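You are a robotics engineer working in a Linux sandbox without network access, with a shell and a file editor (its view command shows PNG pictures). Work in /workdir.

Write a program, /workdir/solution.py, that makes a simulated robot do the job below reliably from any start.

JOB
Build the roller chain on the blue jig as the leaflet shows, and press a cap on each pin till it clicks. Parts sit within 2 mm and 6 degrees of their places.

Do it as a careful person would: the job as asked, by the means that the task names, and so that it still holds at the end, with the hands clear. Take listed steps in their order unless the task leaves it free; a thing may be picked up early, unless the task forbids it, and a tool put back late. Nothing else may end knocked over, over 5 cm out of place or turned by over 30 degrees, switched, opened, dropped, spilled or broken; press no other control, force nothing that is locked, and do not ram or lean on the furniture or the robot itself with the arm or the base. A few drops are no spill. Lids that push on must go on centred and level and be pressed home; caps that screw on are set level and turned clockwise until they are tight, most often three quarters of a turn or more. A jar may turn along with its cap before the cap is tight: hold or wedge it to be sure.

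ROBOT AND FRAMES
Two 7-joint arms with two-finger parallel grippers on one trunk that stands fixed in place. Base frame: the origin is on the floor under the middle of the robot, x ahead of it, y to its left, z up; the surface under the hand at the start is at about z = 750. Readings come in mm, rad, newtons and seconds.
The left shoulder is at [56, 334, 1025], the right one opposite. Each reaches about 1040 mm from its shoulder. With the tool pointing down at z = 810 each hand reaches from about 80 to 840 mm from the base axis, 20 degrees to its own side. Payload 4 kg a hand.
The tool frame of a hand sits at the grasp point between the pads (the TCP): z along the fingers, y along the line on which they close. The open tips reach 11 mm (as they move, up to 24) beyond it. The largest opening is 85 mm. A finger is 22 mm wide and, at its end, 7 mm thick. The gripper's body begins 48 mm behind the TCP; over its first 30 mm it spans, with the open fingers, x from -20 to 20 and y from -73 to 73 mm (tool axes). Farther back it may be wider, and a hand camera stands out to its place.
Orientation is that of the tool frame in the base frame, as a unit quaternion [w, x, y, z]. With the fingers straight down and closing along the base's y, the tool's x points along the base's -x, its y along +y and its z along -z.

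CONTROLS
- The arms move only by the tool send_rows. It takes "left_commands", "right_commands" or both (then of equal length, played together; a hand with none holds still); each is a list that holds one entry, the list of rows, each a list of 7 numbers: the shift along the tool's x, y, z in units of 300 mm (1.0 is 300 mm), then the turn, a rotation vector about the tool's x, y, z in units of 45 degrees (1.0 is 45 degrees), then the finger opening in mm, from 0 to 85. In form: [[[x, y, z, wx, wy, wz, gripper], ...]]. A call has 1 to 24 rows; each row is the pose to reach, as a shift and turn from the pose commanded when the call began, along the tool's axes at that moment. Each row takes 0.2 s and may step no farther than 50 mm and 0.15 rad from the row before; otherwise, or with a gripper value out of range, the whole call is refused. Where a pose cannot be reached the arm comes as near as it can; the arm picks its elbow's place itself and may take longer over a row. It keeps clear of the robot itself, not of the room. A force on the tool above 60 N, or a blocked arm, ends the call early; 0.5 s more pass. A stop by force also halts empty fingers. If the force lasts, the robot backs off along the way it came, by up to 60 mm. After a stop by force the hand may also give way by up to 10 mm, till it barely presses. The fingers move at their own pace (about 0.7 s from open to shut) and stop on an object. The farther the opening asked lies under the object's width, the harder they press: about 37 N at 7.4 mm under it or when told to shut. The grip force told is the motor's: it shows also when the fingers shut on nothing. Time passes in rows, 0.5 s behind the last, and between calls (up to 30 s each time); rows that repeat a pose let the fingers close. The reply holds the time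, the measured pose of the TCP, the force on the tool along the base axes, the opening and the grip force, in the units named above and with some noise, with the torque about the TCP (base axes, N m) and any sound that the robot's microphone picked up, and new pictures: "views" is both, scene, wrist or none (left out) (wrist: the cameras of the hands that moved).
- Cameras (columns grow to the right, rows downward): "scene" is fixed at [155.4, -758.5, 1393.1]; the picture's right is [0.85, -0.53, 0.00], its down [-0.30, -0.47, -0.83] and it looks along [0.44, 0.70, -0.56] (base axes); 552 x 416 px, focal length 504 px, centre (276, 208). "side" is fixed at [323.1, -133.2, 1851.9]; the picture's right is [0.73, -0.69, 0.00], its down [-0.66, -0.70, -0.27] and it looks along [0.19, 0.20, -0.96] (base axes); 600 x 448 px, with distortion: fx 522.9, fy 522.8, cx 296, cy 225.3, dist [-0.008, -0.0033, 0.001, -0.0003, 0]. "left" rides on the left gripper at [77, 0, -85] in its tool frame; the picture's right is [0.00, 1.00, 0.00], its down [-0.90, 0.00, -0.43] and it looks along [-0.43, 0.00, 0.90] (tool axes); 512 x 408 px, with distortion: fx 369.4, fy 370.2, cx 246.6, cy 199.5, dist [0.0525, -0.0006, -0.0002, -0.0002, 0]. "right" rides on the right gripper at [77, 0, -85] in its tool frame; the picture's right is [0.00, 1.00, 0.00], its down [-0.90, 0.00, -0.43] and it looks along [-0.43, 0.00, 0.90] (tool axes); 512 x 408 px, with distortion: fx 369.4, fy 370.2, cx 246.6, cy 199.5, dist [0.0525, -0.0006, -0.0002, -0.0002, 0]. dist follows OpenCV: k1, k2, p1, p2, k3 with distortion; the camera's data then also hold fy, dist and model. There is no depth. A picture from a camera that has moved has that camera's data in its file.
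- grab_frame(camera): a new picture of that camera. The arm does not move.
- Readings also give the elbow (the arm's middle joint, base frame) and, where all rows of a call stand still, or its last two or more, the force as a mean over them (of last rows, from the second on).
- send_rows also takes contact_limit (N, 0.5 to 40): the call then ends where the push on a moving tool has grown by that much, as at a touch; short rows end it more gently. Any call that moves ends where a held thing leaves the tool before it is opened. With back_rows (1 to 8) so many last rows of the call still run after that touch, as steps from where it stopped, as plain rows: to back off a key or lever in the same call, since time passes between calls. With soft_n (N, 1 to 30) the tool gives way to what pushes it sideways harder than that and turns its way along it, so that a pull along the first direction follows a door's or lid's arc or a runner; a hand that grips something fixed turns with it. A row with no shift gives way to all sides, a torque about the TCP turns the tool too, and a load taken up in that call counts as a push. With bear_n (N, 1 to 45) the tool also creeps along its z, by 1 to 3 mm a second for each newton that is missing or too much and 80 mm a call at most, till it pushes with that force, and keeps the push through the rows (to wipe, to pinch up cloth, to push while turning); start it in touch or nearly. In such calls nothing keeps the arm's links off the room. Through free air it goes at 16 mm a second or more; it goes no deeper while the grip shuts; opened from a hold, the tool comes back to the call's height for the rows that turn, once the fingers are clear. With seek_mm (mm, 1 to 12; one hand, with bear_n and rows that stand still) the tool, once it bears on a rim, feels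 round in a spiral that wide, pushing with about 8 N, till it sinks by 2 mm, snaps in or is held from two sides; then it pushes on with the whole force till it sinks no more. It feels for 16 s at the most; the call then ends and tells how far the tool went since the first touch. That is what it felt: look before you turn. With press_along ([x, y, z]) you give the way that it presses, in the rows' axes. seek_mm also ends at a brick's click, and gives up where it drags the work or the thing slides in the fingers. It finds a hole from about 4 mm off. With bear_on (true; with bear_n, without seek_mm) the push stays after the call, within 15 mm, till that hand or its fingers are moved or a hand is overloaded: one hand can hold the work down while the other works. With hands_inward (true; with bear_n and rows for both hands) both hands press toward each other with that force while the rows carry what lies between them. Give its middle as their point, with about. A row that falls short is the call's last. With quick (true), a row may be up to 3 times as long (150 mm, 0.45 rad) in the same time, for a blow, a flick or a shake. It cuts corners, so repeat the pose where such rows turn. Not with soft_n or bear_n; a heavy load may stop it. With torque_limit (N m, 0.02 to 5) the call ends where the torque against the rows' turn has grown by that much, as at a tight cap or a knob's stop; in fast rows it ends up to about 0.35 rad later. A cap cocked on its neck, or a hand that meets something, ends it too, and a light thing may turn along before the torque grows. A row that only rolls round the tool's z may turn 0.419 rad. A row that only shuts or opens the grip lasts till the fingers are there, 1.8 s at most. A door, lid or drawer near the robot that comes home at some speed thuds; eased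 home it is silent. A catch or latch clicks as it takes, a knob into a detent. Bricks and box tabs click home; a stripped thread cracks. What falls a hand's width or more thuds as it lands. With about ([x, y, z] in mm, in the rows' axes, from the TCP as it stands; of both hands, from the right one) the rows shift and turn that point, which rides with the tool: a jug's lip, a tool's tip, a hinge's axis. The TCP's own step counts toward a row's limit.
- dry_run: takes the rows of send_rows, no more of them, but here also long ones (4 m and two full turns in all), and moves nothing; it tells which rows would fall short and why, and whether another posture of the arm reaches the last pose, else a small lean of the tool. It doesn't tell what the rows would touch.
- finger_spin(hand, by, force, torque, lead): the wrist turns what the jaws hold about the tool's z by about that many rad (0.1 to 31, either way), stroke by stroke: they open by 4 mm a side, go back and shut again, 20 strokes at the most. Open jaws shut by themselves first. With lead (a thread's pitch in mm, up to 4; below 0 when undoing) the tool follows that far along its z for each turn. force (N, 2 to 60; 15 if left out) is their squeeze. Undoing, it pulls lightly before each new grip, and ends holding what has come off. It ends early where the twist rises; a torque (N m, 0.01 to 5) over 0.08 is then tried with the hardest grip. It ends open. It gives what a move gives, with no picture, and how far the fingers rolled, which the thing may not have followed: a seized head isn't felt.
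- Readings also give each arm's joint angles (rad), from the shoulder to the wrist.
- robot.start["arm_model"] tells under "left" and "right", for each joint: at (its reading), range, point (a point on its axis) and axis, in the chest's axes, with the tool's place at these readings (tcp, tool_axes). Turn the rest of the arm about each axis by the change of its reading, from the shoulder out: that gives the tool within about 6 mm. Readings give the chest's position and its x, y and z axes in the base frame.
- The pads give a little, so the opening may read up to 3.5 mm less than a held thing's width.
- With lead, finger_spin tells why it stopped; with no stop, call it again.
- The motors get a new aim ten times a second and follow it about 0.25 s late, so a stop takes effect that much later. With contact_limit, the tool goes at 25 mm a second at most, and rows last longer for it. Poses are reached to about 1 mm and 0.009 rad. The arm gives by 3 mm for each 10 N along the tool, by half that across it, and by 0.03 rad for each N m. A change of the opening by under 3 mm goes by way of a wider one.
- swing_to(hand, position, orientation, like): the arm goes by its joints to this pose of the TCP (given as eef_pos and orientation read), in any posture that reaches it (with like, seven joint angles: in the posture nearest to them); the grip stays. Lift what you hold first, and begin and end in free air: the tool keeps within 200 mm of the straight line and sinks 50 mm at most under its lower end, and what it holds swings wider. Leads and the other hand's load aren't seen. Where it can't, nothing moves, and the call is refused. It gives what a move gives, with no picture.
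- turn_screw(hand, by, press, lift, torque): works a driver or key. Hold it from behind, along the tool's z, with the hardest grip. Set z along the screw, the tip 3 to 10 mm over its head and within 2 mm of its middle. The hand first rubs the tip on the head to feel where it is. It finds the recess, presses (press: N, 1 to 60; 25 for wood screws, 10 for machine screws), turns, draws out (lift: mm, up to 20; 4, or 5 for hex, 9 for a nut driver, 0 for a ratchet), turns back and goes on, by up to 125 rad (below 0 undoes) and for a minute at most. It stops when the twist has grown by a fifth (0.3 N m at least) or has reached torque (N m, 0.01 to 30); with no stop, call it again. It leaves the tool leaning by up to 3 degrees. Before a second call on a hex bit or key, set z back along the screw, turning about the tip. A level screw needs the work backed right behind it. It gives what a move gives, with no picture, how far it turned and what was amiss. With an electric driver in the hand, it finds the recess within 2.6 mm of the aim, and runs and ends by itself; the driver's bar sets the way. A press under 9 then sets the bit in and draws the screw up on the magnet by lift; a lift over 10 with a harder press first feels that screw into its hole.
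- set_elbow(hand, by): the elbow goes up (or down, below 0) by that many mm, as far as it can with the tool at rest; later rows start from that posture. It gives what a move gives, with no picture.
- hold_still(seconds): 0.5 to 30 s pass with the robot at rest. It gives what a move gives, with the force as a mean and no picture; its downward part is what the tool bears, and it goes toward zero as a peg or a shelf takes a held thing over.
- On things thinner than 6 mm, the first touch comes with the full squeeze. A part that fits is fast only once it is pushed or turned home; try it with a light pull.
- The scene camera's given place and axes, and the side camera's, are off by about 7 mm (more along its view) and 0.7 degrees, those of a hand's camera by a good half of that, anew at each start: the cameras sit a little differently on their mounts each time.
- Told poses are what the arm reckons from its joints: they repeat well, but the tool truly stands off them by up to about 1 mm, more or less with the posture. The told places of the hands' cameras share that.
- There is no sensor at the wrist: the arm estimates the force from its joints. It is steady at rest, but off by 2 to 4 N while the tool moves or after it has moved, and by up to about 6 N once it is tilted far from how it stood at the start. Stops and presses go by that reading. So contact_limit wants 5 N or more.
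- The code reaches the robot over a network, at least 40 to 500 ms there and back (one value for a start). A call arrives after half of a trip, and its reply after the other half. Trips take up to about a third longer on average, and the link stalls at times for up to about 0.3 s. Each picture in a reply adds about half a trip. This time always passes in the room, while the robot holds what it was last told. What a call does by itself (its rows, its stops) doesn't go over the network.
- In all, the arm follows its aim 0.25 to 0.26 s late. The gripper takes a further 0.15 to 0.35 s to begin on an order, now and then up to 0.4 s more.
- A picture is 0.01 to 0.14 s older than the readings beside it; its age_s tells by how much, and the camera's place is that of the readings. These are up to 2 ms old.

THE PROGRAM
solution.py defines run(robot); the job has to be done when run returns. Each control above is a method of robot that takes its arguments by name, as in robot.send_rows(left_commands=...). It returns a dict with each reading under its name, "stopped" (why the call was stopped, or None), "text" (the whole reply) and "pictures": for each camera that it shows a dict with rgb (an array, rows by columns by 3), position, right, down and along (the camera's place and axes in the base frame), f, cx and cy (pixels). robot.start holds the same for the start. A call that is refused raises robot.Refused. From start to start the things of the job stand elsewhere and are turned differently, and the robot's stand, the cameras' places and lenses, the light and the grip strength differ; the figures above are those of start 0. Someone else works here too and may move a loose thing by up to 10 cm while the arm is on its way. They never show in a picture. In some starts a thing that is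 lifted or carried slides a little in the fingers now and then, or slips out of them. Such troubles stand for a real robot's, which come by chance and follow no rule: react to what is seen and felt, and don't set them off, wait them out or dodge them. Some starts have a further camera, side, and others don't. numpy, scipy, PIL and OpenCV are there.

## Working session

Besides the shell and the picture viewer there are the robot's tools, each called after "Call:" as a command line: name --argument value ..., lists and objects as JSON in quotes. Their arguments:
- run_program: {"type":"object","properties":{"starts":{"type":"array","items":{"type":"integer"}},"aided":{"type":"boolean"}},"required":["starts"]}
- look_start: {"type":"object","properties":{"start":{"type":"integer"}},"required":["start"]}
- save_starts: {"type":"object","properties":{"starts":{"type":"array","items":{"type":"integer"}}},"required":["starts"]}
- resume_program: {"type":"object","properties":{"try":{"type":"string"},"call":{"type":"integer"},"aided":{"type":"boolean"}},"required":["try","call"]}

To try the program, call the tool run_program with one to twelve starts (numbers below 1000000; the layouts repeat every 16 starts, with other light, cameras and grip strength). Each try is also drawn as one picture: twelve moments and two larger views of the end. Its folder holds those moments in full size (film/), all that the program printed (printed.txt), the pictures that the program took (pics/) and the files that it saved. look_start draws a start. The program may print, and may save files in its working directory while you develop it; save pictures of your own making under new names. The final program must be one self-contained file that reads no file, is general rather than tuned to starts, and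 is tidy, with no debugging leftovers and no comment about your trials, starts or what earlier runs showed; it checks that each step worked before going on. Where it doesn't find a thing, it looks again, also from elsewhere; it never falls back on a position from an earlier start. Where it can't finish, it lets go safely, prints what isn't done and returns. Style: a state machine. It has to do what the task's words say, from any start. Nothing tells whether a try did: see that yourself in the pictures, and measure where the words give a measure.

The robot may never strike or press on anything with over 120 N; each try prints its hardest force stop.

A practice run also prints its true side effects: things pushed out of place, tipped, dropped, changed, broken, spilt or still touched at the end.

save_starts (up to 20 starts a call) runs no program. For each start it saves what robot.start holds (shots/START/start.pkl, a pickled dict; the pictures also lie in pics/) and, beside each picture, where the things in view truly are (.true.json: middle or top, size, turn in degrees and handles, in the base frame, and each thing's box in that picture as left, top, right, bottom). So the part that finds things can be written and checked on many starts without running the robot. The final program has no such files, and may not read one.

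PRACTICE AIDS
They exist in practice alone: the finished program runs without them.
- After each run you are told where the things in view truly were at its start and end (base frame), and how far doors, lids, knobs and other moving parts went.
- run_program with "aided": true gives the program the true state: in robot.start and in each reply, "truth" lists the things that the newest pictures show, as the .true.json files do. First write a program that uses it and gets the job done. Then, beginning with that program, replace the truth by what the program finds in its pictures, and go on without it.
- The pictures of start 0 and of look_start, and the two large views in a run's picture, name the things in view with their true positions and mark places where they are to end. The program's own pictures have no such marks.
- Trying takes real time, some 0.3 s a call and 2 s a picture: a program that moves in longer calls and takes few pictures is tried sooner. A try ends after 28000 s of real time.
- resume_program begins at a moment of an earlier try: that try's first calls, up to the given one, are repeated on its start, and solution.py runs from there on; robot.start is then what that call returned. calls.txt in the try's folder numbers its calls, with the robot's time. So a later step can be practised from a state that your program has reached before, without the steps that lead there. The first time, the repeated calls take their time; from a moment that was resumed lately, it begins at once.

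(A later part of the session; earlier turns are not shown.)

```bash
cd /workdir; cat dev/src/c_view.py
```

```text
# ---------------------------------------------------------------- pictures, and fitting shapes to them

class View:
    """A picture from a hand's camera, with the hand as it stood, the camera's mount and its colour for the table."""

    def __init__(self, picture, tool, opening, mount, grey):
        self.picture, self.tool, self.opening, self.grey = picture, tool, opening, grey
        self.rgb, self.camera, self.fingers = picture["rgb"], tool @ mount, finger_solids(round(opening))
        self.focal = np.array([picture["f"], picture.get("fy", picture["f"])])
        self.centre = np.array([picture["cx"], picture["cy"]])
        self.distortion = np.array(picture.get("dist", np.zeros(5)), float)
        self.size = np.array(self.rgb.shape[1::-1])

    def project(self, points):
        local = self.camera.local(points)
        flat = np.clip(local[..., :2] / np.maximum(local[..., 2:], 1.0), -3, 3)
        x, y = flat[..., 0], flat[..., 1]
        r2 = np.minimum(x * x + y * y, 1.0)
        k1, k2, p1, p2, k3 = self.distortion
        radial = 1 + r2 * (k1 + r2 * (k2 + r2 * k3))
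        return self.centre + self.focal * np.stack([x * radial + 2 * p1 * x * y + p2 * (r2 + 2 * x * x),
                                                    y * radial + 2 * p2 * x * y + p1 * (r2 + 2 * y * y)], -1)

    def locate(self, pixels, height):
        """Where the rays through these pixels come down to that height."""
        matrix = np.r_[np.c_[np.diag(self.focal), self.centre], [Z]]
        flat = cv2.undistortPoints(np.array(pixels, float).reshape(-1, 1, 2), matrix, self.distortion)[:, 0]
        rays = np.c_[flat, np.ones(len(flat))] @ self.camera.rot.T
        return self.camera.pos + rays * ((height - self.camera.pos[2]) / np.minimum(rays[:, 2:], -0.05))

    def shows(self, pixels, margin=3):
        return ((pixels > margin) & (pixels < self.size - 1 - margin)).all(-1)

    def scale(self, point):
        """Pixels to a mm at that point."""
        return self.focal[0] / max(self.camera.local(point)[2], 30.0)

    def outline_mask(self, solids, pose, grow=0):
        mask = np.zeros(self.rgb.shape[:2], np.uint8)
        for piece in solids.pieces:
            hull = cv2.convexHull(self.project(pose(piece)).round().astype(np.int32))
            cv2.fillConvexPoly(mask, hull, 1)
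            if grow:
                cv2.polylines(mask, [hull], True, 1, 2 * grow)
        return mask > 0

    @cached_property
    def finger_mask(self):
        return self.outline_mask(self.fingers, self.tool, 3)

    @cached_property
    def tone(self):
        """The smoothed picture's colours as multiples of the table's."""
        return cv2.GaussianBlur(self.rgb / np.float32(self.grey), (0, 0), 0.7)

    @cached_property
    def light(self):
        """The picture with its shadows lifted, for finding edges."""
        return 100 * (self.tone + 0.04) ** 0.6

    @cached_property
    def slopes(self):
        """How strongly the picture changes along each of eight directions."""
        dx, dy = (cv2.Sobel(self.light, -1, *order, scale=0.125) for order in ((1, 0), (0, 1)))
        return np.array([np.linalg.norm(dx * np.float32(np.cos(a)) + dy * np.float32(np.sin(a)), axis=2)
                         for a in np.arange(8) * np.pi / 8])

    @cached_property
    def specks(self):
        """How much darker than its surroundings each thin feature is, as a share of their brightness."""
        brightness = self.tone.mean(2) + 0.04
        kernel = round_kernel(1 + 2.5 * self.scale(self.locate(self.centre, TABLE)[0]))
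        return (1 - brightness / cv2.morphologyEx(brightness, cv2.MORPH_CLOSE, kernel)) * ~self.finger_mask

    @cached_property
    def tints(self):
        """Masks of the colours that tell the things apart."""
        red, green, blue = cv2.split(np.log(cv2.GaussianBlur(self.tone, (0, 0), 1.0) + 0.03))
        warm, yellow = red - green, green - blue
        glare = (self.rgb[..., 0] > 242) & (warm + yellow > 0.1)
        masks = {"blue": warm + yellow < -0.32,
                 "orange": (warm > 0.45) & (yellow > 0.1) | glare & (warm > 0.15),
                 "yellow": ((yellow > 0.3) | glare) & (yellow > 1.95 * warm),
                 "wood": (warm > 0.17) & (warm < 0.45) & (yellow > 0.7 * warm) & (yellow < 1.8 * warm),
                 "slate": (abs(warm) < 0.15) & (yellow > -0.3) & (yellow + 0.15 * green < -0.08),
                 "steel": cv2.dilate(self.slopes.max(0), np.ones((7, 7))) > 5,
                 "table": (abs(warm) < 0.1) & (abs(yellow) < 0.12) & (green > -1.0) & (green < 0.35)}
        return {name: mask & ~self.finger_mask for name, mask in masks.items()}


def round_kernel(radius):
    return cv2.getStructuringElement(cv2.MORPH_ELLIPSE, (2 * round(radius) + 1,) * 2)


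def sample(image, pixels):
    flat = pixels.reshape(len(pixels), -1, 2).astype(np.float32)
    values = cv2.remap(image, flat, None, cv2.INTER_LINEAR, borderMode=cv2.BORDER_REPLICATE)
    return values.reshape(pixels.shape[:-1] + image.shape[2:])


class Outline:
    """The edges that a thing shows in a view, where neither the fingers nor other things hide them."""

    def __init__(self, view, thing, others=()):
        eye, pose = view.camera.pos, thing.pose
        points, tangents, normals, changes, weights = thing.shape.edges(pose.local(eye))
        points, tangents, normals = pose(points), tangents @ pose.rot.T, normals @ pose.rot.T
        pixels = view.project(points)
        along = unit(view.project(points + 0.2 * tangents) - pixels)
        across = along[:, ::-1] * [1, -1]
        across *= np.sign((across * (view.project(points + 0.2 * normals) - pixels)).sum(1, keepdims=True) + 1e-9)
        probes = points + 0.3 * normals
        shown = view.shows(pixels) & ~view.fingers.blocks(view.tool.local(probes), view.tool.local(eye))
        sight = unit(pose.pos - eye)
        for other in others:
            offset = other.pose.pos - eye
            aside = norm(offset - sight * (offset @ sight))
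            if other is not thing and aside < thing.shape.solids.radius + other.shape.solids.radius:
                shown &= ~other.shape.solids.blocks(other.pose.local(probes), other.pose.local(eye))
        self.view, self.share = view, weights[shown].sum() / (weights.sum() + 1e-9)
        self.points, self.pixels, self.along, self.across, self.changes, self.weights = (
            column[shown] for column in (points, pixels, along, across, changes, weights))

    def edge_offsets(self, window):
        """For each point: how many pixels outward the best edge within the window lies, and its strength."""
        steps = np.arange(-window - 1, window + 1.1, 0.5)
        grid = (self.pixels[:, None, None] + steps[:, None, None] * self.across[:, None, None]
                + np.array([-1.0, 0.0, 1.0])[:, None] * self.along[:, None, None])
        patch = sample(self.view.light, grid)
        profile = patch.mean(2)
        change = profile[:, 2:] - profile[:, :-2]
        slope, expected = np.linalg.norm(change, axis=-1), (change[:, 1:-1] * self.changes[:, None]).sum(-1) >= 0
        askew = np.linalg.norm(patch[:, 2:-2, 2] - patch[:, 2:-2, 0], axis=-1) / 2
        before, here, after, steps = slope[:, :-2], slope[:, 1:-1], slope[:, 2:], steps[2:-2]
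        strength = np.where(expected & (here >= before) & (here > after), np.maximum(here - askew, 0), 0)
        best = np.arange(len(here)), (np.sqrt(strength) * np.exp(-0.5 * (steps / window) ** 2)).argmax(1)
        vertex = 0.25 * (before - after) / np.minimum(before - 2 * here + after, -1e-6)
        return steps[best[1]] + np.clip(vertex[best], -0.25, 0.25), strength[best]

    def equations(self, origin, window):
        """How each edge point moves with a twist about origin, how far it should move, and its weight."""
        offsets, strength = self.edge_offsets(window)
        moved = self.view.project(self.points[:, None] + 0.1 * np.eye(3)) - self.pixels[:, None]
        shift = (moved * self.across[:, None]).sum(-1) / 0.1
        weights = self.weights * strength ** 2 / (strength ** 2 + 3.0 ** 2)
        return np.c_[shift, np.cross(self.points - origin, shift)], offsets, weights

    def agreement(self):
        """From 0 to 1: how much of the outline lies on clear edges of the picture."""
        if len(self.points) < 8:
            return 0.0
        offsets, strength = self.edge_offsets(2)
        tolerance = 0.55 + 0.15 * self.view.scale(self.points.mean(0))
        votes = strength / (strength + 2.0) * np.exp(-0.5 * (offsets / tolerance) ** 2)
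        return float(votes @ self.weights / self.weights.sum())


def stiffness(shifts, turns, axes=np.eye(3)):
    """The weight of a prior that allows these shifts (mm) and turns (degrees) along and about the axes."""
    frame = np.kron(np.eye(2), axes)
    return frame @ np.diag(np.r_[shifts, DEG * np.array(turns)] ** -2.0) @ frame.T


def fit(views, things, prior, windows, others=(), anchor=None):
    """Moves the things, as one body, onto the edges in the views. Returns the weight of the result.

    A seventh unknown takes up how far blur moves all edges outward, which would else pass for distance.
    """
    anchor = anchor or things[0].pose
    weight = prior = block_diag(prior, 0.4 ** -2)
    for window in windows:
        body = things[0].pose
        outlines = [Outline(view, thing, [*things, *others]) for view in views for thing in things]
        rows = [outline.equations(body.pos, window) for outline in outlines if len(outline.points)]
        if not rows:
            break
        jacobian, offsets, weights = map(np.concatenate, zip(*rows))
        jacobian = np.c_[jacobian, np.ones(len(offsets))]
        drift, twist = np.r_[body.twist_from(anchor), 0], np.zeros(7)
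        for spread in np.geomspace(window, 0.2 + 0.15 * window, 5):
            robust = weights / (1 + ((offsets - jacobian @ twist) / spread) ** 2) / 0.7 ** 2
            weight = (jacobian.T * robust) @ jacobian + prior
            twist = np.linalg.solve(weight, (jacobian.T * robust) @ offsets - prior @ drift)
        for thing in things:
            thing.pose = thing.pose.nudged(twist[:6], body.pos)
    return np.linalg.inv(np.linalg.inv(weight)[:6, :6])


# ---------------------------------------------------------------- the jig, and calibrating the cameras on it

def table_grey(views):
    """A camera's colour for the table, from where its views show the table in front of the robot."""
    spots = np.array(box(np.arange(300, 650, 7.0), np.arange(-350, 350, 7.0), [TABLE]))
    colours = []
    for view in views:
        pixels = view.project(spots)
        columns, rows = pixels[view.shows(pixels)].astype(int).T
        colours.append(view.rgb[rows, columns][~view.finger_mask[rows, columns]])
    return np.maximum(np.median(np.concatenate(colours), axis=0), 1)


def patches(views, shape):
    """Poses for a board of this shape: the patches of its colour and size in the views."""
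    length, width = np.ptp(shape.solids.corners[:, :2], axis=0)
    votes = np.zeros((550, 800), np.uint8)
    for view in views:
        mask = cv2.morphologyEx(view.tints[shape.tint].astype(np.uint8), cv2.MORPH_OPEN, np.ones((5, 5)))
        if mask.any():
            cells = (view.locate(np.argwhere(mask)[:, ::-1], TABLE + 10)[:, :2] / 2 + [0, 400]).astype(int)
            votes[tuple(cells[((cells >= 0) & (cells < votes.shape)).all(1)].T)] = 1
    count, labels = cv2.connectedComponents(cv2.dilate(votes, round_kernel(10)))
    for label in range(1, count):
        cells = np.argwhere((labels == label) & (votes > 0))
        middle, sides, angle = cv2.minAreaRect((cells * 2 - [-1, 799]).astype(np.float32))
        if -45 < max(sides) - length < 50 and -20 < min(sides) - width < 40:
            yaw = (angle * DEG + (sides[0] < sides[1]) * np.pi / 2) % np.pi
            yield Pose([*middle, TABLE - shape.solids.corners[:, 2].min()], spin(yaw * Z))


def sight_jig(view, guess):
    """The jig's pose in the camera's frame and the weight of that measure, or None where it shows badly."""
    jig = Thing(JIG, guess)
    if Outline(view, jig).share < 0.3:
        return None
    patch = copy(view)
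    patch.light = cv2.GaussianBlur(view.tints["blue"] * np.float32(-50), (0, 0), 1.5)[..., None].repeat(3, 2)
    fit([patch], [jig], stiffness([10, 10, 10], [0.5, 0.5, 2]), (30, 20, 10, 5))
    weight = fit([view], [jig], stiffness([10, 10, 10], [1, 1, 2]), (4, 3, 2, 2))
    if Outline(view, jig).agreement() < 0.45:
        return None
    arm_error = np.linalg.inv(stiffness([0.7, 0.7, 0.7], [0.12, 0.12, 0.12]))
    return view.camera.inverse() @ jig.pose, np.linalg.cholesky(np.linalg.inv(np.linalg.inv(weight) + arm_error)).T


def calibrate(views_by_hand, mounts, guess):
    """The cameras' true mounts and the jig's pose, which together explain all views of the jig."""
    sightings = [(hand, view.tool, *seen) for hand, views in enumerate(views_by_hand) for view in views
                 for seen in [sight_jig(view, guess)] if seen]
    looseness = np.r_[np.tile([5, 5, 8, 0.01, 0.01, 0.01], 2), 50, 50, 0.2]

    def unpack(x):
        return ([mount @ Pose().nudged(x[6 * k:6 * k + 6]) for k, mount in enumerate(mounts)],
                guess.nudged(np.r_[x[12:14], 0, 0, 0, x[14]]))

    def residuals(x):
        cameras, pose = unpack(x)
        return np.concatenate([root @ (tool @ cameras[hand] @ seen).twist_from(pose)
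                               for hand, tool, seen, root in sightings] + [x / looseness])

    solution = least_squares(residuals, np.zeros(15), x_scale=looseness, loss="soft_l1", f_scale=2)
    return *unpack(solution.x), [sum(hand == k for hand, *_ in sightings) for k in range(2)]
```

```bash
cd /workdir; cat dev/src/d_scene.py
```

```text
# ---------------------------------------------------------------- finding the loose parts

# The ways to rest: the tilt of the part's z in degrees, its middle's height, and quarter turns from how it is built in.
STANCES = {LINK: [(0, 15.3, 0), (90, 12.9, 1), (180, 15.3, 0)],
           CAP: [(0, 5, 0), (90, 9.4, 1), (180, 5, 2)],
           PLATE: [(0, 2, 0), (180, 2, 0)],
           PIN: [(0, 24, 0), (94, 7.5, 1), (180, 24, 2)]}
ROUND = (PIN, CAP)
TINT_REACH = {LINK: 12, CAP: 3, PLATE: 2, PIN: 5}
TINT_SHARE = {LINK: 0.12, CAP: 0.5, PLATE: 0.35, PIN: 0.3}
SURE, LIKELY = 0.56, 0.42
CLIP = -20.5 * Z


def rests(shape):
    """For each stance that looks different, its poses on a surface at height 0."""
    for tilt, height, turns in STANCES[shape]:
        yaws = range(0, 180, 6) if shape not in ROUND else range(0, 360, 10) if turns == 1 else [0]
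        if turns or not tilt:
            yield [Pose(height * Z, spin(yaw * DEG * Z) @ spin(tilt * DEG * X)) for yaw in yaws]


def settled(shape, rot):
    """The way to rest nearest to this rotation, and its quarter turns."""
    up = rot[2]
    tilt, height, turns = min(STANCES[shape], key=lambda stance: abs(stance[0] * DEG - np.arccos(np.clip(up[2], -1, 1))))
    pivot = cross(rot @ (np.sin(tilt * DEG) * unit(up * [shape in ROUND, 1, 0]) + np.cos(tilt * DEG) * Z), Z)
    return Pose(height * Z, spin(unit(pivot) * np.arcsin(min(norm(pivot), 1))) @ rot), turns


def matches(view, shape, seeds, supports):
    """Scored poses, centred on seed pixels, in which the shape's outline falls on edges of the view."""
    tolerance = round_kernel(1.3 * view.scale(view.locate(view.centre, TABLE)[0]))
    strength = np.maximum(view.slopes - 1.5 * np.roll(view.slopes, 4, axis=0) - 0.7, 0)
    votes = np.array([np.where(view.finger_mask, 0.4, cv2.dilate(layer / (layer + 2), tolerance)) for layer in strength])
    votes = np.pad(votes, ((0, 0), (1, 1), (1, 1)), constant_values=0.4)
    seeds = 2 * np.argwhere(seeds[::2, ::2])[:, ::-1]
    tiles, stances = seeds // 48 @ [1, 100], list(rests(shape))
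    for tile in np.unique(tiles):
        pixels = seeds[tiles == tile]
        middle = pixels.mean(0)
        for level, poses in product(supports(np.concatenate([view.locate(pixels, TABLE + z) for z in (5, 25, 40)])), stances):
            scored = []
            for rest in poses:
                pose = Pose(view.locate(middle, level + rest.pos[2])[0], rest.rot)
                points, tangents, _, _, weights = shape.edges(pose.local(view.camera.pos))
                outline = view.project(pose(points))
                along = view.project(pose(points + 0.2 * tangents)) - outline
                layers = (np.round(np.arctan2(along[:, 1], along[:, 0]) * 8 / np.pi).astype(int) + 4) % 8
                spots = np.clip(pixels[:, None] + np.round(outline - middle).astype(int) + 1, 0, view.size + 1)
                scores = votes[layers, spots[..., 1], spots[..., 0]] @ weights / (weights.sum() + 1e-9)
                scored.append((scores.max(), pixels[scores > scores.max() - 0.005].mean(0), pose))
            score, pixel, pose = max(scored, key=itemgetter(0))
            yield score, Pose(view.locate(pixel, pose.pos[2])[0], pose.rot)


def is_lying_pin(thing):
    return thing.shape is PIN and abs(thing.pose.rot[2, 2]) < 0.6


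def streak(view, pose):
    """From 0 to 1: how clearly a lying pin shows the bright streak that runs along its shaft."""
    axis = pose.rot[:, 2]
    aside = unit(np.cross(axis, view.camera.pos - pose.pos))
    pixels = view.project(pose.pos + np.arange(-12, 19, 2.0)[:, None, None] * axis + np.arange(-7, 7.1, 0.5)[:, None] * aside)
    patch = sample(view.light, pixels[view.shows(pixels).all(1) | (np.arange(len(pixels)) == 8)]).mean(-1)
    profile = patch.mean(0)
    ridge = profile.max() - max(profile[:profile.argmax() + 1].min(), profile[profile.argmax():].min())
    return ridge / (ridge + 10) * profile.var() / (patch.var(1).mean() + 1)


def clip_darkness(view, pose, shifts):
    """For each shift of a pin: how black the view is where its clip shows."""
    ring = np.c_[circle(0, 0, 7.7, 20)[0], np.zeros(20)] + CLIP
    eye = pose.local(view.camera.pos)
    ring = ring[ring[:, :2] @ unit(eye[:2]) > -4]
    return sample(view.specks, view.project(pose(ring) + shifts[:, None])).mean(1)


def shift_grid(reach):
    steps = np.arange(-reach, reach + 0.1, 0.5)
    return np.array(box(steps, steps, [0]))


def traced(pose, views):
    """A lying pin's pose from its clip and its streak, as its sides mirror the table and show no edges."""
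    shifts = shift_grid(5)
    for _ in range(2):
        darkness = sum(clip_darkness(view, pose, shifts) for view in views)
        pose = Pose(pose.pos + shifts[darkness.argmax()], pose.rot)
        swung = [pose.nudged(np.r_[0, 0, 0, angle * DEG * Z], pose(CLIP)) for angle in range(-10, 11, 2)]
        pose = max(swung, key=lambda pose: sum(streak(view, pose) for view in views))
    return pose


def credit(thing, views, others):
    """How well the views bear the thing out, from 0 to 1, or None where none shows enough of it."""
    marks, weights, tinted = [], [], []
    for view in views:
        share, seen = Outline(view, thing, others).share, copy(thing)
        if share < 0.55:
            continue
        if is_lying_pin(seen):
            beyond = max(streak(view, seen.pose @ Pose(way * Z)) for way in (-42, 38))
            darkness = clip_darkness(view, seen.pose, shift_grid(1)).max()
            marks.append(max(streak(view, seen.pose) - beyond, 0) * min(darkness / 0.3, 1.2) * 0.8)
        else:
            fit([view], [seen], stiffness([1, 1, 0.1], [0.1, 0.1, 0.1]), (3, 2) if len(views) > 1 else (), others)
            marks.append(Outline(view, seen, others).agreement())
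        inside = view.outline_mask(seen.shape.solids, seen.pose) & ~view.finger_mask
        tinted.append(view.tints[seen.shape.tint][inside].sum() / (inside.sum() + 1) / TINT_SHARE[seen.shape])
        weights.append((share * view.scale(seen.pose.pos)) ** 2)
    return np.average(marks, weights=weights) * (0.5 + 0.5 * min(max(tinted), 1)) if marks else None


def fitted(shape, guess, views, others, shifts, turns):
    """A part fitted to the views, with its credit."""
    part = Thing(shape, guess)
    if is_lying_pin(part) and views:
        part.pose = traced(guess, views)
    else:
        fit(views, [part], stiffness(shifts, turns), (6, 4, 3, 2, 2), others)
    part.credit = credit(part, views, others)
    return part


def overlap(thing, other):
    """Whether the two would stand in each other."""
    if norm(thing.pose.pos - other.pose.pos) > thing.shape.solids.radius + other.shape.solids.radius:
        return False
    return any(b.shape.solids.depth(b.pose.local(a.pose(a.shape.solids.cores))) > 0.5
               for a, b in ((thing, other), (other, thing)))


class Relief:
    """How high things stand over each square mm of the table."""
    CORNER, CELLS = np.array([0, -900]), (1200, 1800)

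    def __init__(self, heights=None):
        self.heights = np.full(self.CELLS, TABLE, np.float32) if heights is None else heights

    @classmethod
    def cells(cls, points):
        spots = np.clip(points[..., :2] - cls.CORNER, 0, np.subtract(cls.CELLS, 1)).round().astype(np.int32)
        return spots[..., 0], spots[..., 1]

    def at(self, points):
        return self.heights[self.cells(points)]

    def with_things(self, things):
        drawn = np.zeros_like(self.heights)
        pieces = [thing.pose(piece) for thing in things for piece in thing.shape.solids.pieces]
        for corners in sorted(pieces, key=lambda corners: corners[:, 2].max()):
            cv2.fillConvexPoly(drawn, cv2.convexHull(np.stack(self.cells(corners)[::-1], -1)), corners[:, 2].max())
        return Relief(np.maximum(self.heights, drawn))

    def widened(self, margin):
        return Relief(cv2.dilate(self.heights, round_kernel(margin)))


def surroundings(views, fixtures):
    """The relief of what no view shows to be table: clutter rises from its sides, the leaflet from its foot."""
    rows, columns = np.mgrid[:Relief.CELLS[0]:3, :Relief.CELLS[1]:3]
    spots = np.stack([rows + Relief.CORNER[0] + 1, columns + Relief.CORNER[1] + 1, 0 * rows + TABLE], -1)
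    free = (spots[..., 0] < 300) | (Relief().with_things(fixtures).widened(20).at(spots) > TABLE)
    paper = np.zeros_like(free)
    for view in views:
        smooth = view.tints["table"] & (cv2.GaussianBlur(view.slopes.max(0), (0, 0), 1) < 2.5)
        _, labels, sizes, _ = cv2.connectedComponentsWithStats(smooth.astype(np.uint8), connectivity=4)
        table = cv2.dilate((smooth & (sizes[labels, cv2.CC_STAT_AREA] > 5000)).astype(np.uint8), round_kernel(2))
        pixels = view.project(spots)
        free |= view.shows(pixels) & (sample(table, pixels) > 0) & (spots[..., 0] < 1000)
        paper |= view.shows(pixels) & (sample(view.tone, pixels).min(-1) > 1.2)
    bulky = cv2.morphologyEx((~free).astype(np.uint8), cv2.MORPH_OPEN, round_kernel(12))
    paper = cv2.morphologyEx(paper * bulky, cv2.MORPH_OPEN, round_kernel(4))
    clutter = np.minimum(7 * cv2.distanceTransform(bulky, cv2.DIST_L2, 5), 80)
    leaflet = np.minimum(7 * np.cumsum(bulky * (np.cumsum(paper, axis=0) > 0), axis=0), 290)
    return Relief(cv2.resize(np.float32(TABLE + np.maximum(clutter, leaflet)), Relief.CELLS[::-1]))


class Scene:
    """All that is known to be on the table."""

    def __init__(self, jig, views):
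        self.jig, self.boards, self.loose, self.built = jig, [], [], {}
        for pose in patches(views, REST):
            boards = [Thing(shape, Pose([*pose.pos[:2], TABLE + top], pose.rot)) for shape, top in ((STAND, 14), (REST, 8))]
            for board in boards:
                fit(views, [board], stiffness([5, 5, 0.3], [0.1, 0.1, 2]), (6, 5, 4, 3, 2))
            self.boards.append(max(boards, key=lambda board: sum(Outline(view, board).agreement() for view in views)))
        self.around = surroundings(views, [jig, *self.boards])

    def things(self, without=None):
        return [thing for thing in (self.jig, *self.boards, *self.built.values(), *self.loose) if thing is not without]

    def count(self, shape):
        return sum(thing.shape is shape for thing in self.things())

    def room(self, without=None):
        return Room(self.around.with_things(self.things(without)))

    def supports(self, spots):
        """The heights of the surfaces under these spots."""
        under, levels = np.full(len(spots), TABLE), set()
        for board in (self.jig, *self.boards):
            over = (abs(board.pose.local(spots)[:, :2]) < board.shape.solids.corners[:, :2].max(0)).all(1)
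            under[over] = round(board.pose.pos[2])
            if board.shape is REST and over.any():
                levels.add(TABLE + 8 + RAIL_HEIGHT)
        return levels.union(under)

    def refined(self, thing, views):
        """A copy of a loose part, fitted to the views: as it rests, or tilted where it may lean on something."""
        shape, others = thing.shape, self.things(thing)
        views = [view for view in views if view.shows(view.project(thing.pose.pos), -20)]
        rest, corners = settled(shape, thing.pose.rot)[0], thing.pose(shape.solids.corners)
        under = min(self.supports(corners), key=lambda level: abs(level + rest.pos[2] - thing.pose.pos[2]))
        level = fitted(shape, Pose([*thing.pose.pos[:2], under]) @ rest, views, others, [4, 4, 0.2], [0.2, 0.2, 5])
        beside = any(other.shape.solids.depth(other.pose.local(corners)) > -10 for other in others)
        if level.credit is None or level.credit > 0.7 or not beside:
            return level
        tilted = fitted(shape, thing.pose, views, others, [4, 4, 4], [8, 8, 5])
        sunk = tilted.pose(shape.solids.corners)[:, 2].min() < TABLE - 3
        return tilted if (tilted.credit or 0) > level.credit + 0.08 and not sunk else level

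    def seated(self, slot, views, least, without=None):
        """Whether the views show a part in this slot, with at least that credit."""
        seat = self.jig.pose @ slot.pose
        seen = fitted(slot.shape, seat, views, self.things(without), [2, 2, 0.7], [2, 2, 2])
        return (seen.credit or 0) > least and seen.pose.distance(seat, 30) < 4

    def update(self, views, doubted=None):
        """Fits the known parts again, forgets those that have gone, and adds those that are new."""
        doubtful = []
        for thing in self.loose:
            again = self.refined(thing, views)
            if again.credit is not None:
                thing.pose, thing.credit = again.pose, again.credit
                doubtful += [thing] if thing.credit < SURE or thing is doubted else []
        for shape in STANCES:
            known = [thing for thing in doubtful if thing.shape is shape]
            self.loose = [thing for thing in self.loose if thing not in known]
            rivals = [(thing.credit + 0.1, thing) for thing in known]
            rivals += [(thing.credit or 0, thing) for thing in self.discover(views, shape)]
            for merit, thing in sorted(rivals, key=itemgetter(0), reverse=True):
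                if merit > LIKELY and not any(overlap(thing, other) for other in self.things()):
                    self.loose.append(thing)

    def in_the_open(self, spots):
        """Which of the spots lie on the part of the table that the hands work on, clear of leaflet and clutter."""
        return (self.around.at(spots) < TABLE + 15) & (abs(spots[:, :2] - [600, 0]) < [340, 640]).all(1)

    def discover(self, views, shape):
        """Parts of this shape that may explain what the known things don't."""
        guesses = []
        for view in views:
            seeds = view.tints[shape.tint].copy()
            for thing in (*self.built.values(), *self.loose):
                seeds &= ~view.outline_mask(thing.shape.solids, thing.pose, 3)
            if shape is not PIN:
                seeds = cv2.morphologyEx(seeds.astype(np.uint8), cv2.MORPH_OPEN, round_kernel(2)) > 0
            reach = TINT_REACH[shape] * view.scale(view.locate(view.centre, TABLE)[0])
            seeds = (cv2.distanceTransform((~seeds).astype(np.uint8), cv2.DIST_L2, 3) < reach) & ~view.finger_mask
            if seeds.any():
                seeds[seeds] = self.in_the_open(view.locate(np.argwhere(seeds)[:, ::-1], TABLE + 30))
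                guesses += [match for match in matches(view, shape, seeds, self.supports) if match[0] > 0.5]
        found = []
        for _, pose in sorted(guesses, key=itemgetter(0), reverse=True):
            guess = Thing(shape, pose)
            rivals = [other for other in found if overlap(guess, other)]
            if len(rivals) < 6 and all((rival.credit or 0) < 0.68 for rival in rivals) and len(found) < 40:
                if not any(overlap(guess, other) for other in self.things()):
                    found.append(self.refined(guess, views))
        ring = np.c_[circle(0, 0, 12, 8)[0], np.zeros(8)]
        return [thing for thing in found if self.in_the_open(thing.pose.pos + ring).all()]
```

```bash
cd /workdir; cat dev/src/e_hand.py dev/src/f_plan.py
```

```text
# ---------------------------------------------------------------- moving a hand

UPPER_ARM, FOREARM, WRIST_TO_TCP = 420.8, 314.4, 310.0
OPEN = 85


class Dropped(Exception):
    """The held part has left the fingers."""


class Blocked(Exception):
    """The hand did not get to where it was sent."""


def paced(poses, step):
    """Poses along the line through the given ones, each within a row's reach of the one before."""
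    twists = [after.twist_from(before) for before, after in zip(poses, poses[1:])]
    lengths = np.cumsum([0] + [max(norm(twist[:3]) / step, norm(twist[3:]) / 0.125, 1e-6) for twist in twists])
    marks = np.interp(np.linspace(0, lengths[-1], int(np.ceil(lengths[-1])) + 1)[1:], lengths, range(len(poses)))
    legs = np.minimum(marks.astype(int), len(twists) - 1)
    return [poses[leg].nudged((mark - leg) * twists[leg]) for mark, leg in zip(marks, legs)]


class Hand:
    def __init__(self, robot, name):
        self.robot, self.name, self.side = robot, name, 1 if name == "left" else -1
        first, second = robot.start["arm_model"][name]["point"][:2]
        self.shoulder = np.add(robot.start["chest position"], [first[0], first[1], second[2]])
        self.grip, self.held_width, self.clicked = OPEN, None, False
        self.read(robot.start)
        picture = robot.start["pictures"][name]
        axes = Rotation.from_matrix(np.transpose([picture["right"], picture["down"], picture["along"]])).as_matrix()
        self.mount, self.grey = self.pose.inverse() @ Pose(picture["position"], axes), np.ones(3)
        self.home = Pose([400, 470 * self.side, 1040], tool_rot(self.side * 120 * DEG))

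    def read(self, reply):
        w, x, y, z = reply[f"{self.name}_orientation"]
        self.pose = Pose(reply[f"{self.name}_eef_pos"], Rotation.from_quat([x, y, z, w]).as_matrix())
        self.opening = max(reply[f"{self.name}_opening"], 0)
        self.joints, self.elbow = reply[f"{self.name}_joint angles"], reply[f"{self.name}_elbow"]
        self.stopped = reply["stopped"]
        if self.held_width and (self.opening < self.held_width - 6 or "left the tool" in (self.stopped or "")):
            self.held_width = None
            raise Dropped

    def call(self, control, **arguments):
        """Uses one of the robot's controls, and listens for a cap's click."""
        try:
            reply = control(**arguments)
        except self.robot.Refused as refusal:
            raise Blocked from refusal
        self.clicked |= any(line.startswith("heard") and ("snap" in line or "click" in line)
                            for line in reply["text"].splitlines())
        return reply

    def wrist(self, tool):
        return tool.pos - WRIST_TO_TCP * tool.rot[:, 2] - self.shoulder

    def posture(self, tool):
        """With the elbow up: the elbow's place, and the angles of the three wrist joints."""
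        wrist = self.wrist(tool)
        way = unit(wrist)
        along = (UPPER_ARM ** 2 - FOREARM ** 2 + wrist @ wrist) / (2 * norm(wrist))
        elbow = along * way + np.sqrt(max(UPPER_ARM ** 2 - along ** 2, 1)) * unit(Z - way * way[2])
        forearm = unit(wrist - elbow)
        hinge, bend = cross(elbow, forearm), cross(forearm, tool.rot[:, 2])
        return elbow + self.shoulder, (np.arctan2(cross(hinge, bend) @ forearm, hinge @ bend),
                                       np.arccos(forearm @ tool.rot[:, 2]),
                                       self.side * np.arctan2(-bend @ tool.rot[:, 0], -bend @ tool.rot[:, 1]))

    def strain(self, tool):
        """How awkward the pose is for this arm; infinite where it can't be reached."""
        span, lean = norm(self.wrist(tool)), np.arccos(np.clip(-tool.rot[2, 2], -1, 1))
        if not 340 < span < 705 or lean > 74 * DEG:
            return np.inf
        twist, bend, roll = self.posture(tool)[1]
        if abs(twist) > 2.1 or not 0.3 < bend < 1.85 or abs(roll) > 2.4:
            return np.inf
        return (lean / (15 * DEG)) ** 2 + (max(span - 640, 0) / 35) ** 2 + (roll / 1.8) ** 4 + (twist / 1.5) ** 2

    def send(self, poses, **options):
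        """Moves through the poses, and tells whether the hand was stopped on the way."""
        for first in range(0, len(poses), 24):
            steps = [self.pose.inverse() @ pose for pose in poses[first:first + 24]]
            rows = [np.r_[step.pos / 300, rotvec_of(step.rot) / (45 * DEG), self.grip].tolist() for step in steps]
            self.read(self.call(self.robot.send_rows, **{f"{self.name}_commands": [rows]}, **options))
            if self.stopped or first + 24 < len(poses) and self.misses(poses[first + 23], 4):
                return True
        return False

    def misses(self, goal, tolerance):
        twist = goal.twist_from(self.pose)
        return norm(twist[:3]) > tolerance or norm(twist[3:]) > tolerance / 200

    def move(self, goal, step=20, **options):
        return self.send(paced([self.pose, goal], step), **options)

    def rise(self, height):
        goal = self.pose.raised(height)
        self.move(goal)
        if self.pose.pos[2] < goal.pos[2] - 3:
            self.move(goal)

    def lower(self, goal, force=7):
        """Moves slowly, as far as the first touch."""
        return self.move(goal, 5, contact_limit=force)

    def press(self, force, **options):
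        self.send([self.pose] * 2, bear_n=force, press_along=(-Z @ self.pose.rot).tolist(), **options)

    def open(self, width):
        self.held_width = None
        if width != self.grip:
            self.grip = width
            self.send([self.pose])

    def view(self):
        return View(self.call(self.robot.grab_frame, camera=self.name)["pictures"][self.name],
                    self.pose, self.opening, self.mount, self.grey)

    def renewed(self, view):
        """An earlier view of this hand's camera, with the present calibration."""
        return View(view.picture, view.tool, view.opening, self.mount, self.grey)

    def route(self, goal):
        """The way to the goal, within reach, turning in the direction that the last joint allows."""
        start = tool_angles(self.pose.rot)
        turn = wrap(tool_angles(goal.rot) - start)
        swing = np.subtract(*(np.arctan2(wrist[1], wrist[0]) for wrist in map(self.wrist, (goal, self.pose))))
        roll = self.joints[6] - self.side * (turn[0] - swing)
        turn[0] -= self.side * 2 * np.pi * round((self.posture(goal)[1][2] - roll) / (2 * np.pi))
        poses = []
        for share in np.linspace(0, 1, 41):
            yaw, *tilts = start + share * turn
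            upright = 1 - min(abs(turn[0]) / 2, 1) * np.sin(np.pi * share)
            pose = Pose(self.pose.pos + share * (goal.pos - self.pose.pos), tool_rot(yaw, *np.multiply(tilts, upright)))
            wrist = self.wrist(pose)
            pose.pos[:2] -= unit(wrist[:2]) * max(norm(wrist) - 712, 0) * np.sin(np.pi * share) ** 0.2
            poses.append(pose)
        return poses

    def travel(self, goal, room, load=np.zeros((0, 3))):
        """Goes up, across and down to the goal, with hand and load (points in the tool frame) clear of all things."""
        for _ in range(3):
            sag = self.posture(self.pose)[0][2] - self.elbow[2]
            if sag > 70:
                self.read(self.call(self.robot.set_elbow, hand=self.name, by=float(sag)))
            route = self.route(goal)
            cruise = max(pose.pos[2] + room.lack_in_passing(pose, self.opening, load) for pose in route)
            across = [pose.raised(max(cruise - pose.pos[2], 0)) for pose in route]
            step = 30 if self.held_width else 44
            legs = [leg for leg in ([self.pose, across[0]], across, [across[-1], goal])
                    if leg[0].distance(leg[-1], 100) > 0.5]
            self.send([pose for leg in legs for pose in paced(leg, step)])
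            if not self.misses(goal, 6):
                return
        raise Blocked


# ---------------------------------------------------------------- planning grips and places

def wire(pieces, step):
    """Points about a step apart on the lines between the corners of each piece."""
    points = np.concatenate([np.linspace(a, b, int(norm(np.subtract(a, b)) / step) + 2)
                             for piece in pieces for a, b in combinations(piece, 2)])
    return points[np.unique((points / [step / 1.5, step / 1.5, step / 3]).round(), axis=0, return_index=True)[1]]


@lru_cache(maxsize=None)
def finger_points(opening):
    pieces = finger_solids(opening).pieces
    return np.r_[np.concatenate(pieces), wire(pieces[:4], 4), wire(pieces[4:], 9)]


# The gripper's body, the camera and the wrist, in the tool frame.
BODY_POINTS = wire([box((-20, 20), (-40, 40), (-48, -78)), box((50, 108), (-24, 24), (-74, -118)),
                    disc(0, -78, -170, 45), disc(0, -170, -330, 55)], 18)


class Room:
    """The free space over the table."""

    def __init__(self, relief):
        self.relief, self.near, self.far = relief, relief.widened(2), relief.widened(9)

    @staticmethod
    def sunk(relief, points):
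        return (relief.at(points) - points[:, 2]).max()

    def lack(self, tool, openings):
        """How far the tool has to rise to stand clear, with the fingers at each of these openings."""
        fingers = np.concatenate([finger_points(round(opening)) for opening in openings])
        return max(self.sunk(self.near, tool(fingers)) + 0.7, self.sunk(self.far, tool(BODY_POINTS)) + 8, 0)

    def lack_in_passing(self, tool, opening, load):
        points = tool(np.r_[finger_points(round(opening / 5) * 5), BODY_POINTS, load])
        return max(self.sunk(self.far, points) + 18, TABLE + 35 - points[:, 2].min())

    def cleared(self, tool):
        """The pose, raised till the open hand passes over all things."""
        return tool.raised(max(self.lack_in_passing(tool, OPEN, [Z]), 0))

    def free_spots(self):
        """Places on the table, in reach of both hands, that are far from all things."""
        space = cv2.distanceTransform((self.relief.heights < TABLE + 1).astype(np.uint8), cv2.DIST_L2, 3)
        spots = np.array(box(range(380, 661, 20), range(-200, 201, 20), [TABLE]))
        space = space[Relief.cells(spots)]
        merit = np.minimum(space, 80) - 0.1 * np.linalg.norm(spots - [470, 0, TABLE], axis=1)
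        chosen = []
        for k in np.argsort(-merit):
            if space[k] > 55 and all(norm(spots[k] - spot) > 70 for spot in chosen):
                chosen.append(spots[k])
        return chosen[:8]

    def viewpoint(self, hand, spot, distance, yaws):
        """The least awkward pose from which the hand's camera sees the spot ahead of the fingers, or None."""
        aim = hand.mount([0, -0.12 * distance, distance])
        rots = [tool_rot(yaw * DEG, lean * DEG) for yaw in yaws for lean in (0, -12, -24, -36, 12, 24)]
        poses = [(pose, self.cleared(pose)) for pose in (Pose(spot - rot @ aim, rot) for rot in rots)]
        cost, pose = min(((hand.strain(clear) + norm(clear.pos - pose.pos) / 5, clear) for pose, clear in poses),
                         key=itemgetter(0))
        return pose if cost < 30 else None


class Slot:
    """A part's place in the jig's frame, and how far above that place it first meets a spike or a pin."""

    def __init__(self, name, shape, x, z, entry):
        self.name, self.shape, self.pose, self.entry = name, shape, Pose([x, 0, z]), entry


STEPS = [[Slot(f"pin {k + 1}", PIN, x, 24, SPIKE_HEIGHT) for k, x in enumerate(SPIKES)],
         [Slot(f"lower plate {k + 1}", PLATE, x, 6, 44) for k, x in enumerate((-PITCH, PITCH))],
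         [Slot(f"roller link {k + 1}", LINK, x, 23.4, 40) for k, x in enumerate((-2 * PITCH, 0, 2 * PITCH))],
         [Slot(f"upper plate {k + 1}", PLATE, x, 41, 9) for k, x in enumerate((-PITCH, PITCH))],
         [Slot(f"cap {k + 1}", CAP, x, 49, 4) for k, x in enumerate(SPIKES)]]
SLOTS = [slot for step in STEPS for slot in step]

# Where a part is gripped (along its z), how wide it is there, and how far the tips go past that point at best and least.
Grip = namedtuple("Grip", "z width bite least_bite")
GRIPS = {PIN: Grip(6, 12, 12, 2), CAP: Grip(0, 19, 4, 0), PLATE: Grip(0, 20, 4, -1), LINK: Grip(0, 20, 11, 1)}
LENGTH = 76
YAWS = [spin(yaw * DEG * Z) for yaw in range(0, 360, 15)]
LEANS = (0, -8, 8, -16, 16, -24, 24, -32, 32, -40, -48, -58, -66)


def closings(part):
    """The directions along which the fingers may close on the part, each with the part's width there."""
    x, y, z = part.pose.rot.T
    width = GRIPS[part.shape].width
    if part.shape in ROUND:
        level = unit(cross(Z, z)) if abs(z[2]) < 0.999 else x
        ways = [spin(angle * DEG * z) @ level for angle in range(0, 360, 15)]
        return [(way, width) for way in ways if abs(way[2]) < 0.15]
    ways = [(y, width), (-y, width), (x, LENGTH), (-x, LENGTH)]
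    return [(way, width) for way, width in ways if abs(way[2]) < 0.65]


# A way to move a part: the tool's poses at both ends, the opening to come with, and the slot (None: the table).
Plan = namedtuple("Plan", "cost hand part pick width opening put slot")


class Planner:
    """Finds the best way to bring one part to a slot, or else to a better place or stance on the table."""

    def __init__(self, scene, part, slots, failed):
        self.scene, self.part, self.slots, self.failed = scene, part, slots, failed
        self.room, self.grip = scene.room(part), GRIPS[part.shape]
        self.spots, self.turns = self.room.free_spots(), settled(part.shape, part.pose.rot)[1]

    def looseness(self, hold, width):
        """A cost for holding the part off the middle of the pads."""
        x, _, z = hold(self.grip.z * Z)
        short = (self.grip.bite - tip_reach(width) + z) / (self.grip.bite - self.grip.least_bite)
        return 3 * max(short, 0) ** 2 + (x / 6) ** 2 if short <= 1 and abs(x) < 9 else np.inf

    def picks(self, hands):
        for (way, width), lean in product(closings(self.part), LEANS):
            down = spin(-lean * DEG * way) @ unit(way * way[2] - Z)
            tool = Pose(self.part.pose(self.grip.z * Z) - (tip_reach(width) - self.grip.bite) * down,
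                        np.c_[cross(way, down), way, down])
            for hand in hands:
                repeats = sum(tool.distance(pose, 60) < 15 for pose in self.failed)
                strain = max(hand.strain(tool), hand.strain(tool.raised(45)))
                yield strain + 8 * repeats + 6 * (width == LENGTH), hand, tool, width

    def targets(self, rot, closing, width):
        """Poses that the part, gripped in this rotation, may be put down in: cost, pose and slot."""
        for slot in self.slots if self.turns == 0 and width < LENGTH else ():
            for yaw in YAWS[::1 if self.part.shape in ROUND else 12]:
                yield 0, self.scene.jig.pose @ slot.pose @ Pose(rot=yaw), slot
        for angle in (0, 90, -90) if self.turns else (0,):
            rest, turns = settled(self.part.shape, spin(angle * DEG * closing) @ rot)
            if turns <= self.turns:
                cost = 8 * bool(self.slots) + 60 * (turns == self.turns > 0)
                for (rank, spot), yaw in product(enumerate(self.spots), YAWS):
                    if turns != 1 or abs((yaw @ rest.rot)[1, 2]) > 0.9:
                        yield cost + 0.5 * rank, Pose(spot, yaw) @ rest, None

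    def puts(self, hand, tool, hold, width, limit):
        """The ways to put the held part down that cost less than the limit, cheapest first."""
        options, grip_pose = [], hold.inverse()
        for cost, target, slot in self.targets(tool.rot @ hold.rot, tool.rot[:, 1], width):
            put = target @ grip_pose
            if cost < limit and (slot is None or put.rot[2, 2] < -0.83):
                cost += max(hand.strain(put), hand.strain(put.raised(slot.entry + 25 if slot else 25)))
                options.append((cost + 0.05 * abs(put.rot - tool.rot).sum(), target, put, slot))
        for cost, target, put, slot in sorted((option for option in options if option[0] < limit), key=itemgetter(0)):
            yield cost, target, put.raised(self.room.lack(put, (width, min(width + 12, OPEN)))), slot

    def best(self, hands):
        best, hopeless = Plan(200, *[None] * 7), set()
        for cost, hand, tool, width in sorted(self.picks(hands), key=itemgetter(0)):
            if cost >= best.cost:
                break
            for margin, tightness in ((16, 0), (9, 2)):
                openings = (width, min(width + margin / 2, OPEN), min(width + margin, OPEN))
                pick = tool.raised(self.room.lack(tool, openings))
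                hold = pick.inverse() @ self.part.pose
                so_far = cost + tightness + self.looseness(hold, width)
                kind = hand, *hold.pos.round(), *hold.rot[:, 2].round(2), width, self.part.shape in ROUND or hold.rot[1].sum() > 0
                if so_far >= best.cost or (kind, round(so_far)) in hopeless:
                    continue
                hopeless.update((kind, dearer) for dearer in range(round(so_far), 200))
                for put_cost, target, put, slot in self.puts(hand, pick, hold, width, best.cost - so_far):
                    hold = put.inverse() @ target
                    total = cost + tightness + put_cost + self.looseness(hold, width)
                    pick = self.part.pose @ hold.inverse()
                    if total < best.cost and self.room.lack(pick, openings) < 0.3:
                        best = Plan(total, hand, self.part, pick, width, openings[-1], put, slot)
                    if cost + put_cost > best.cost - 0.3:
                        break
        return best if best.hand else None
```

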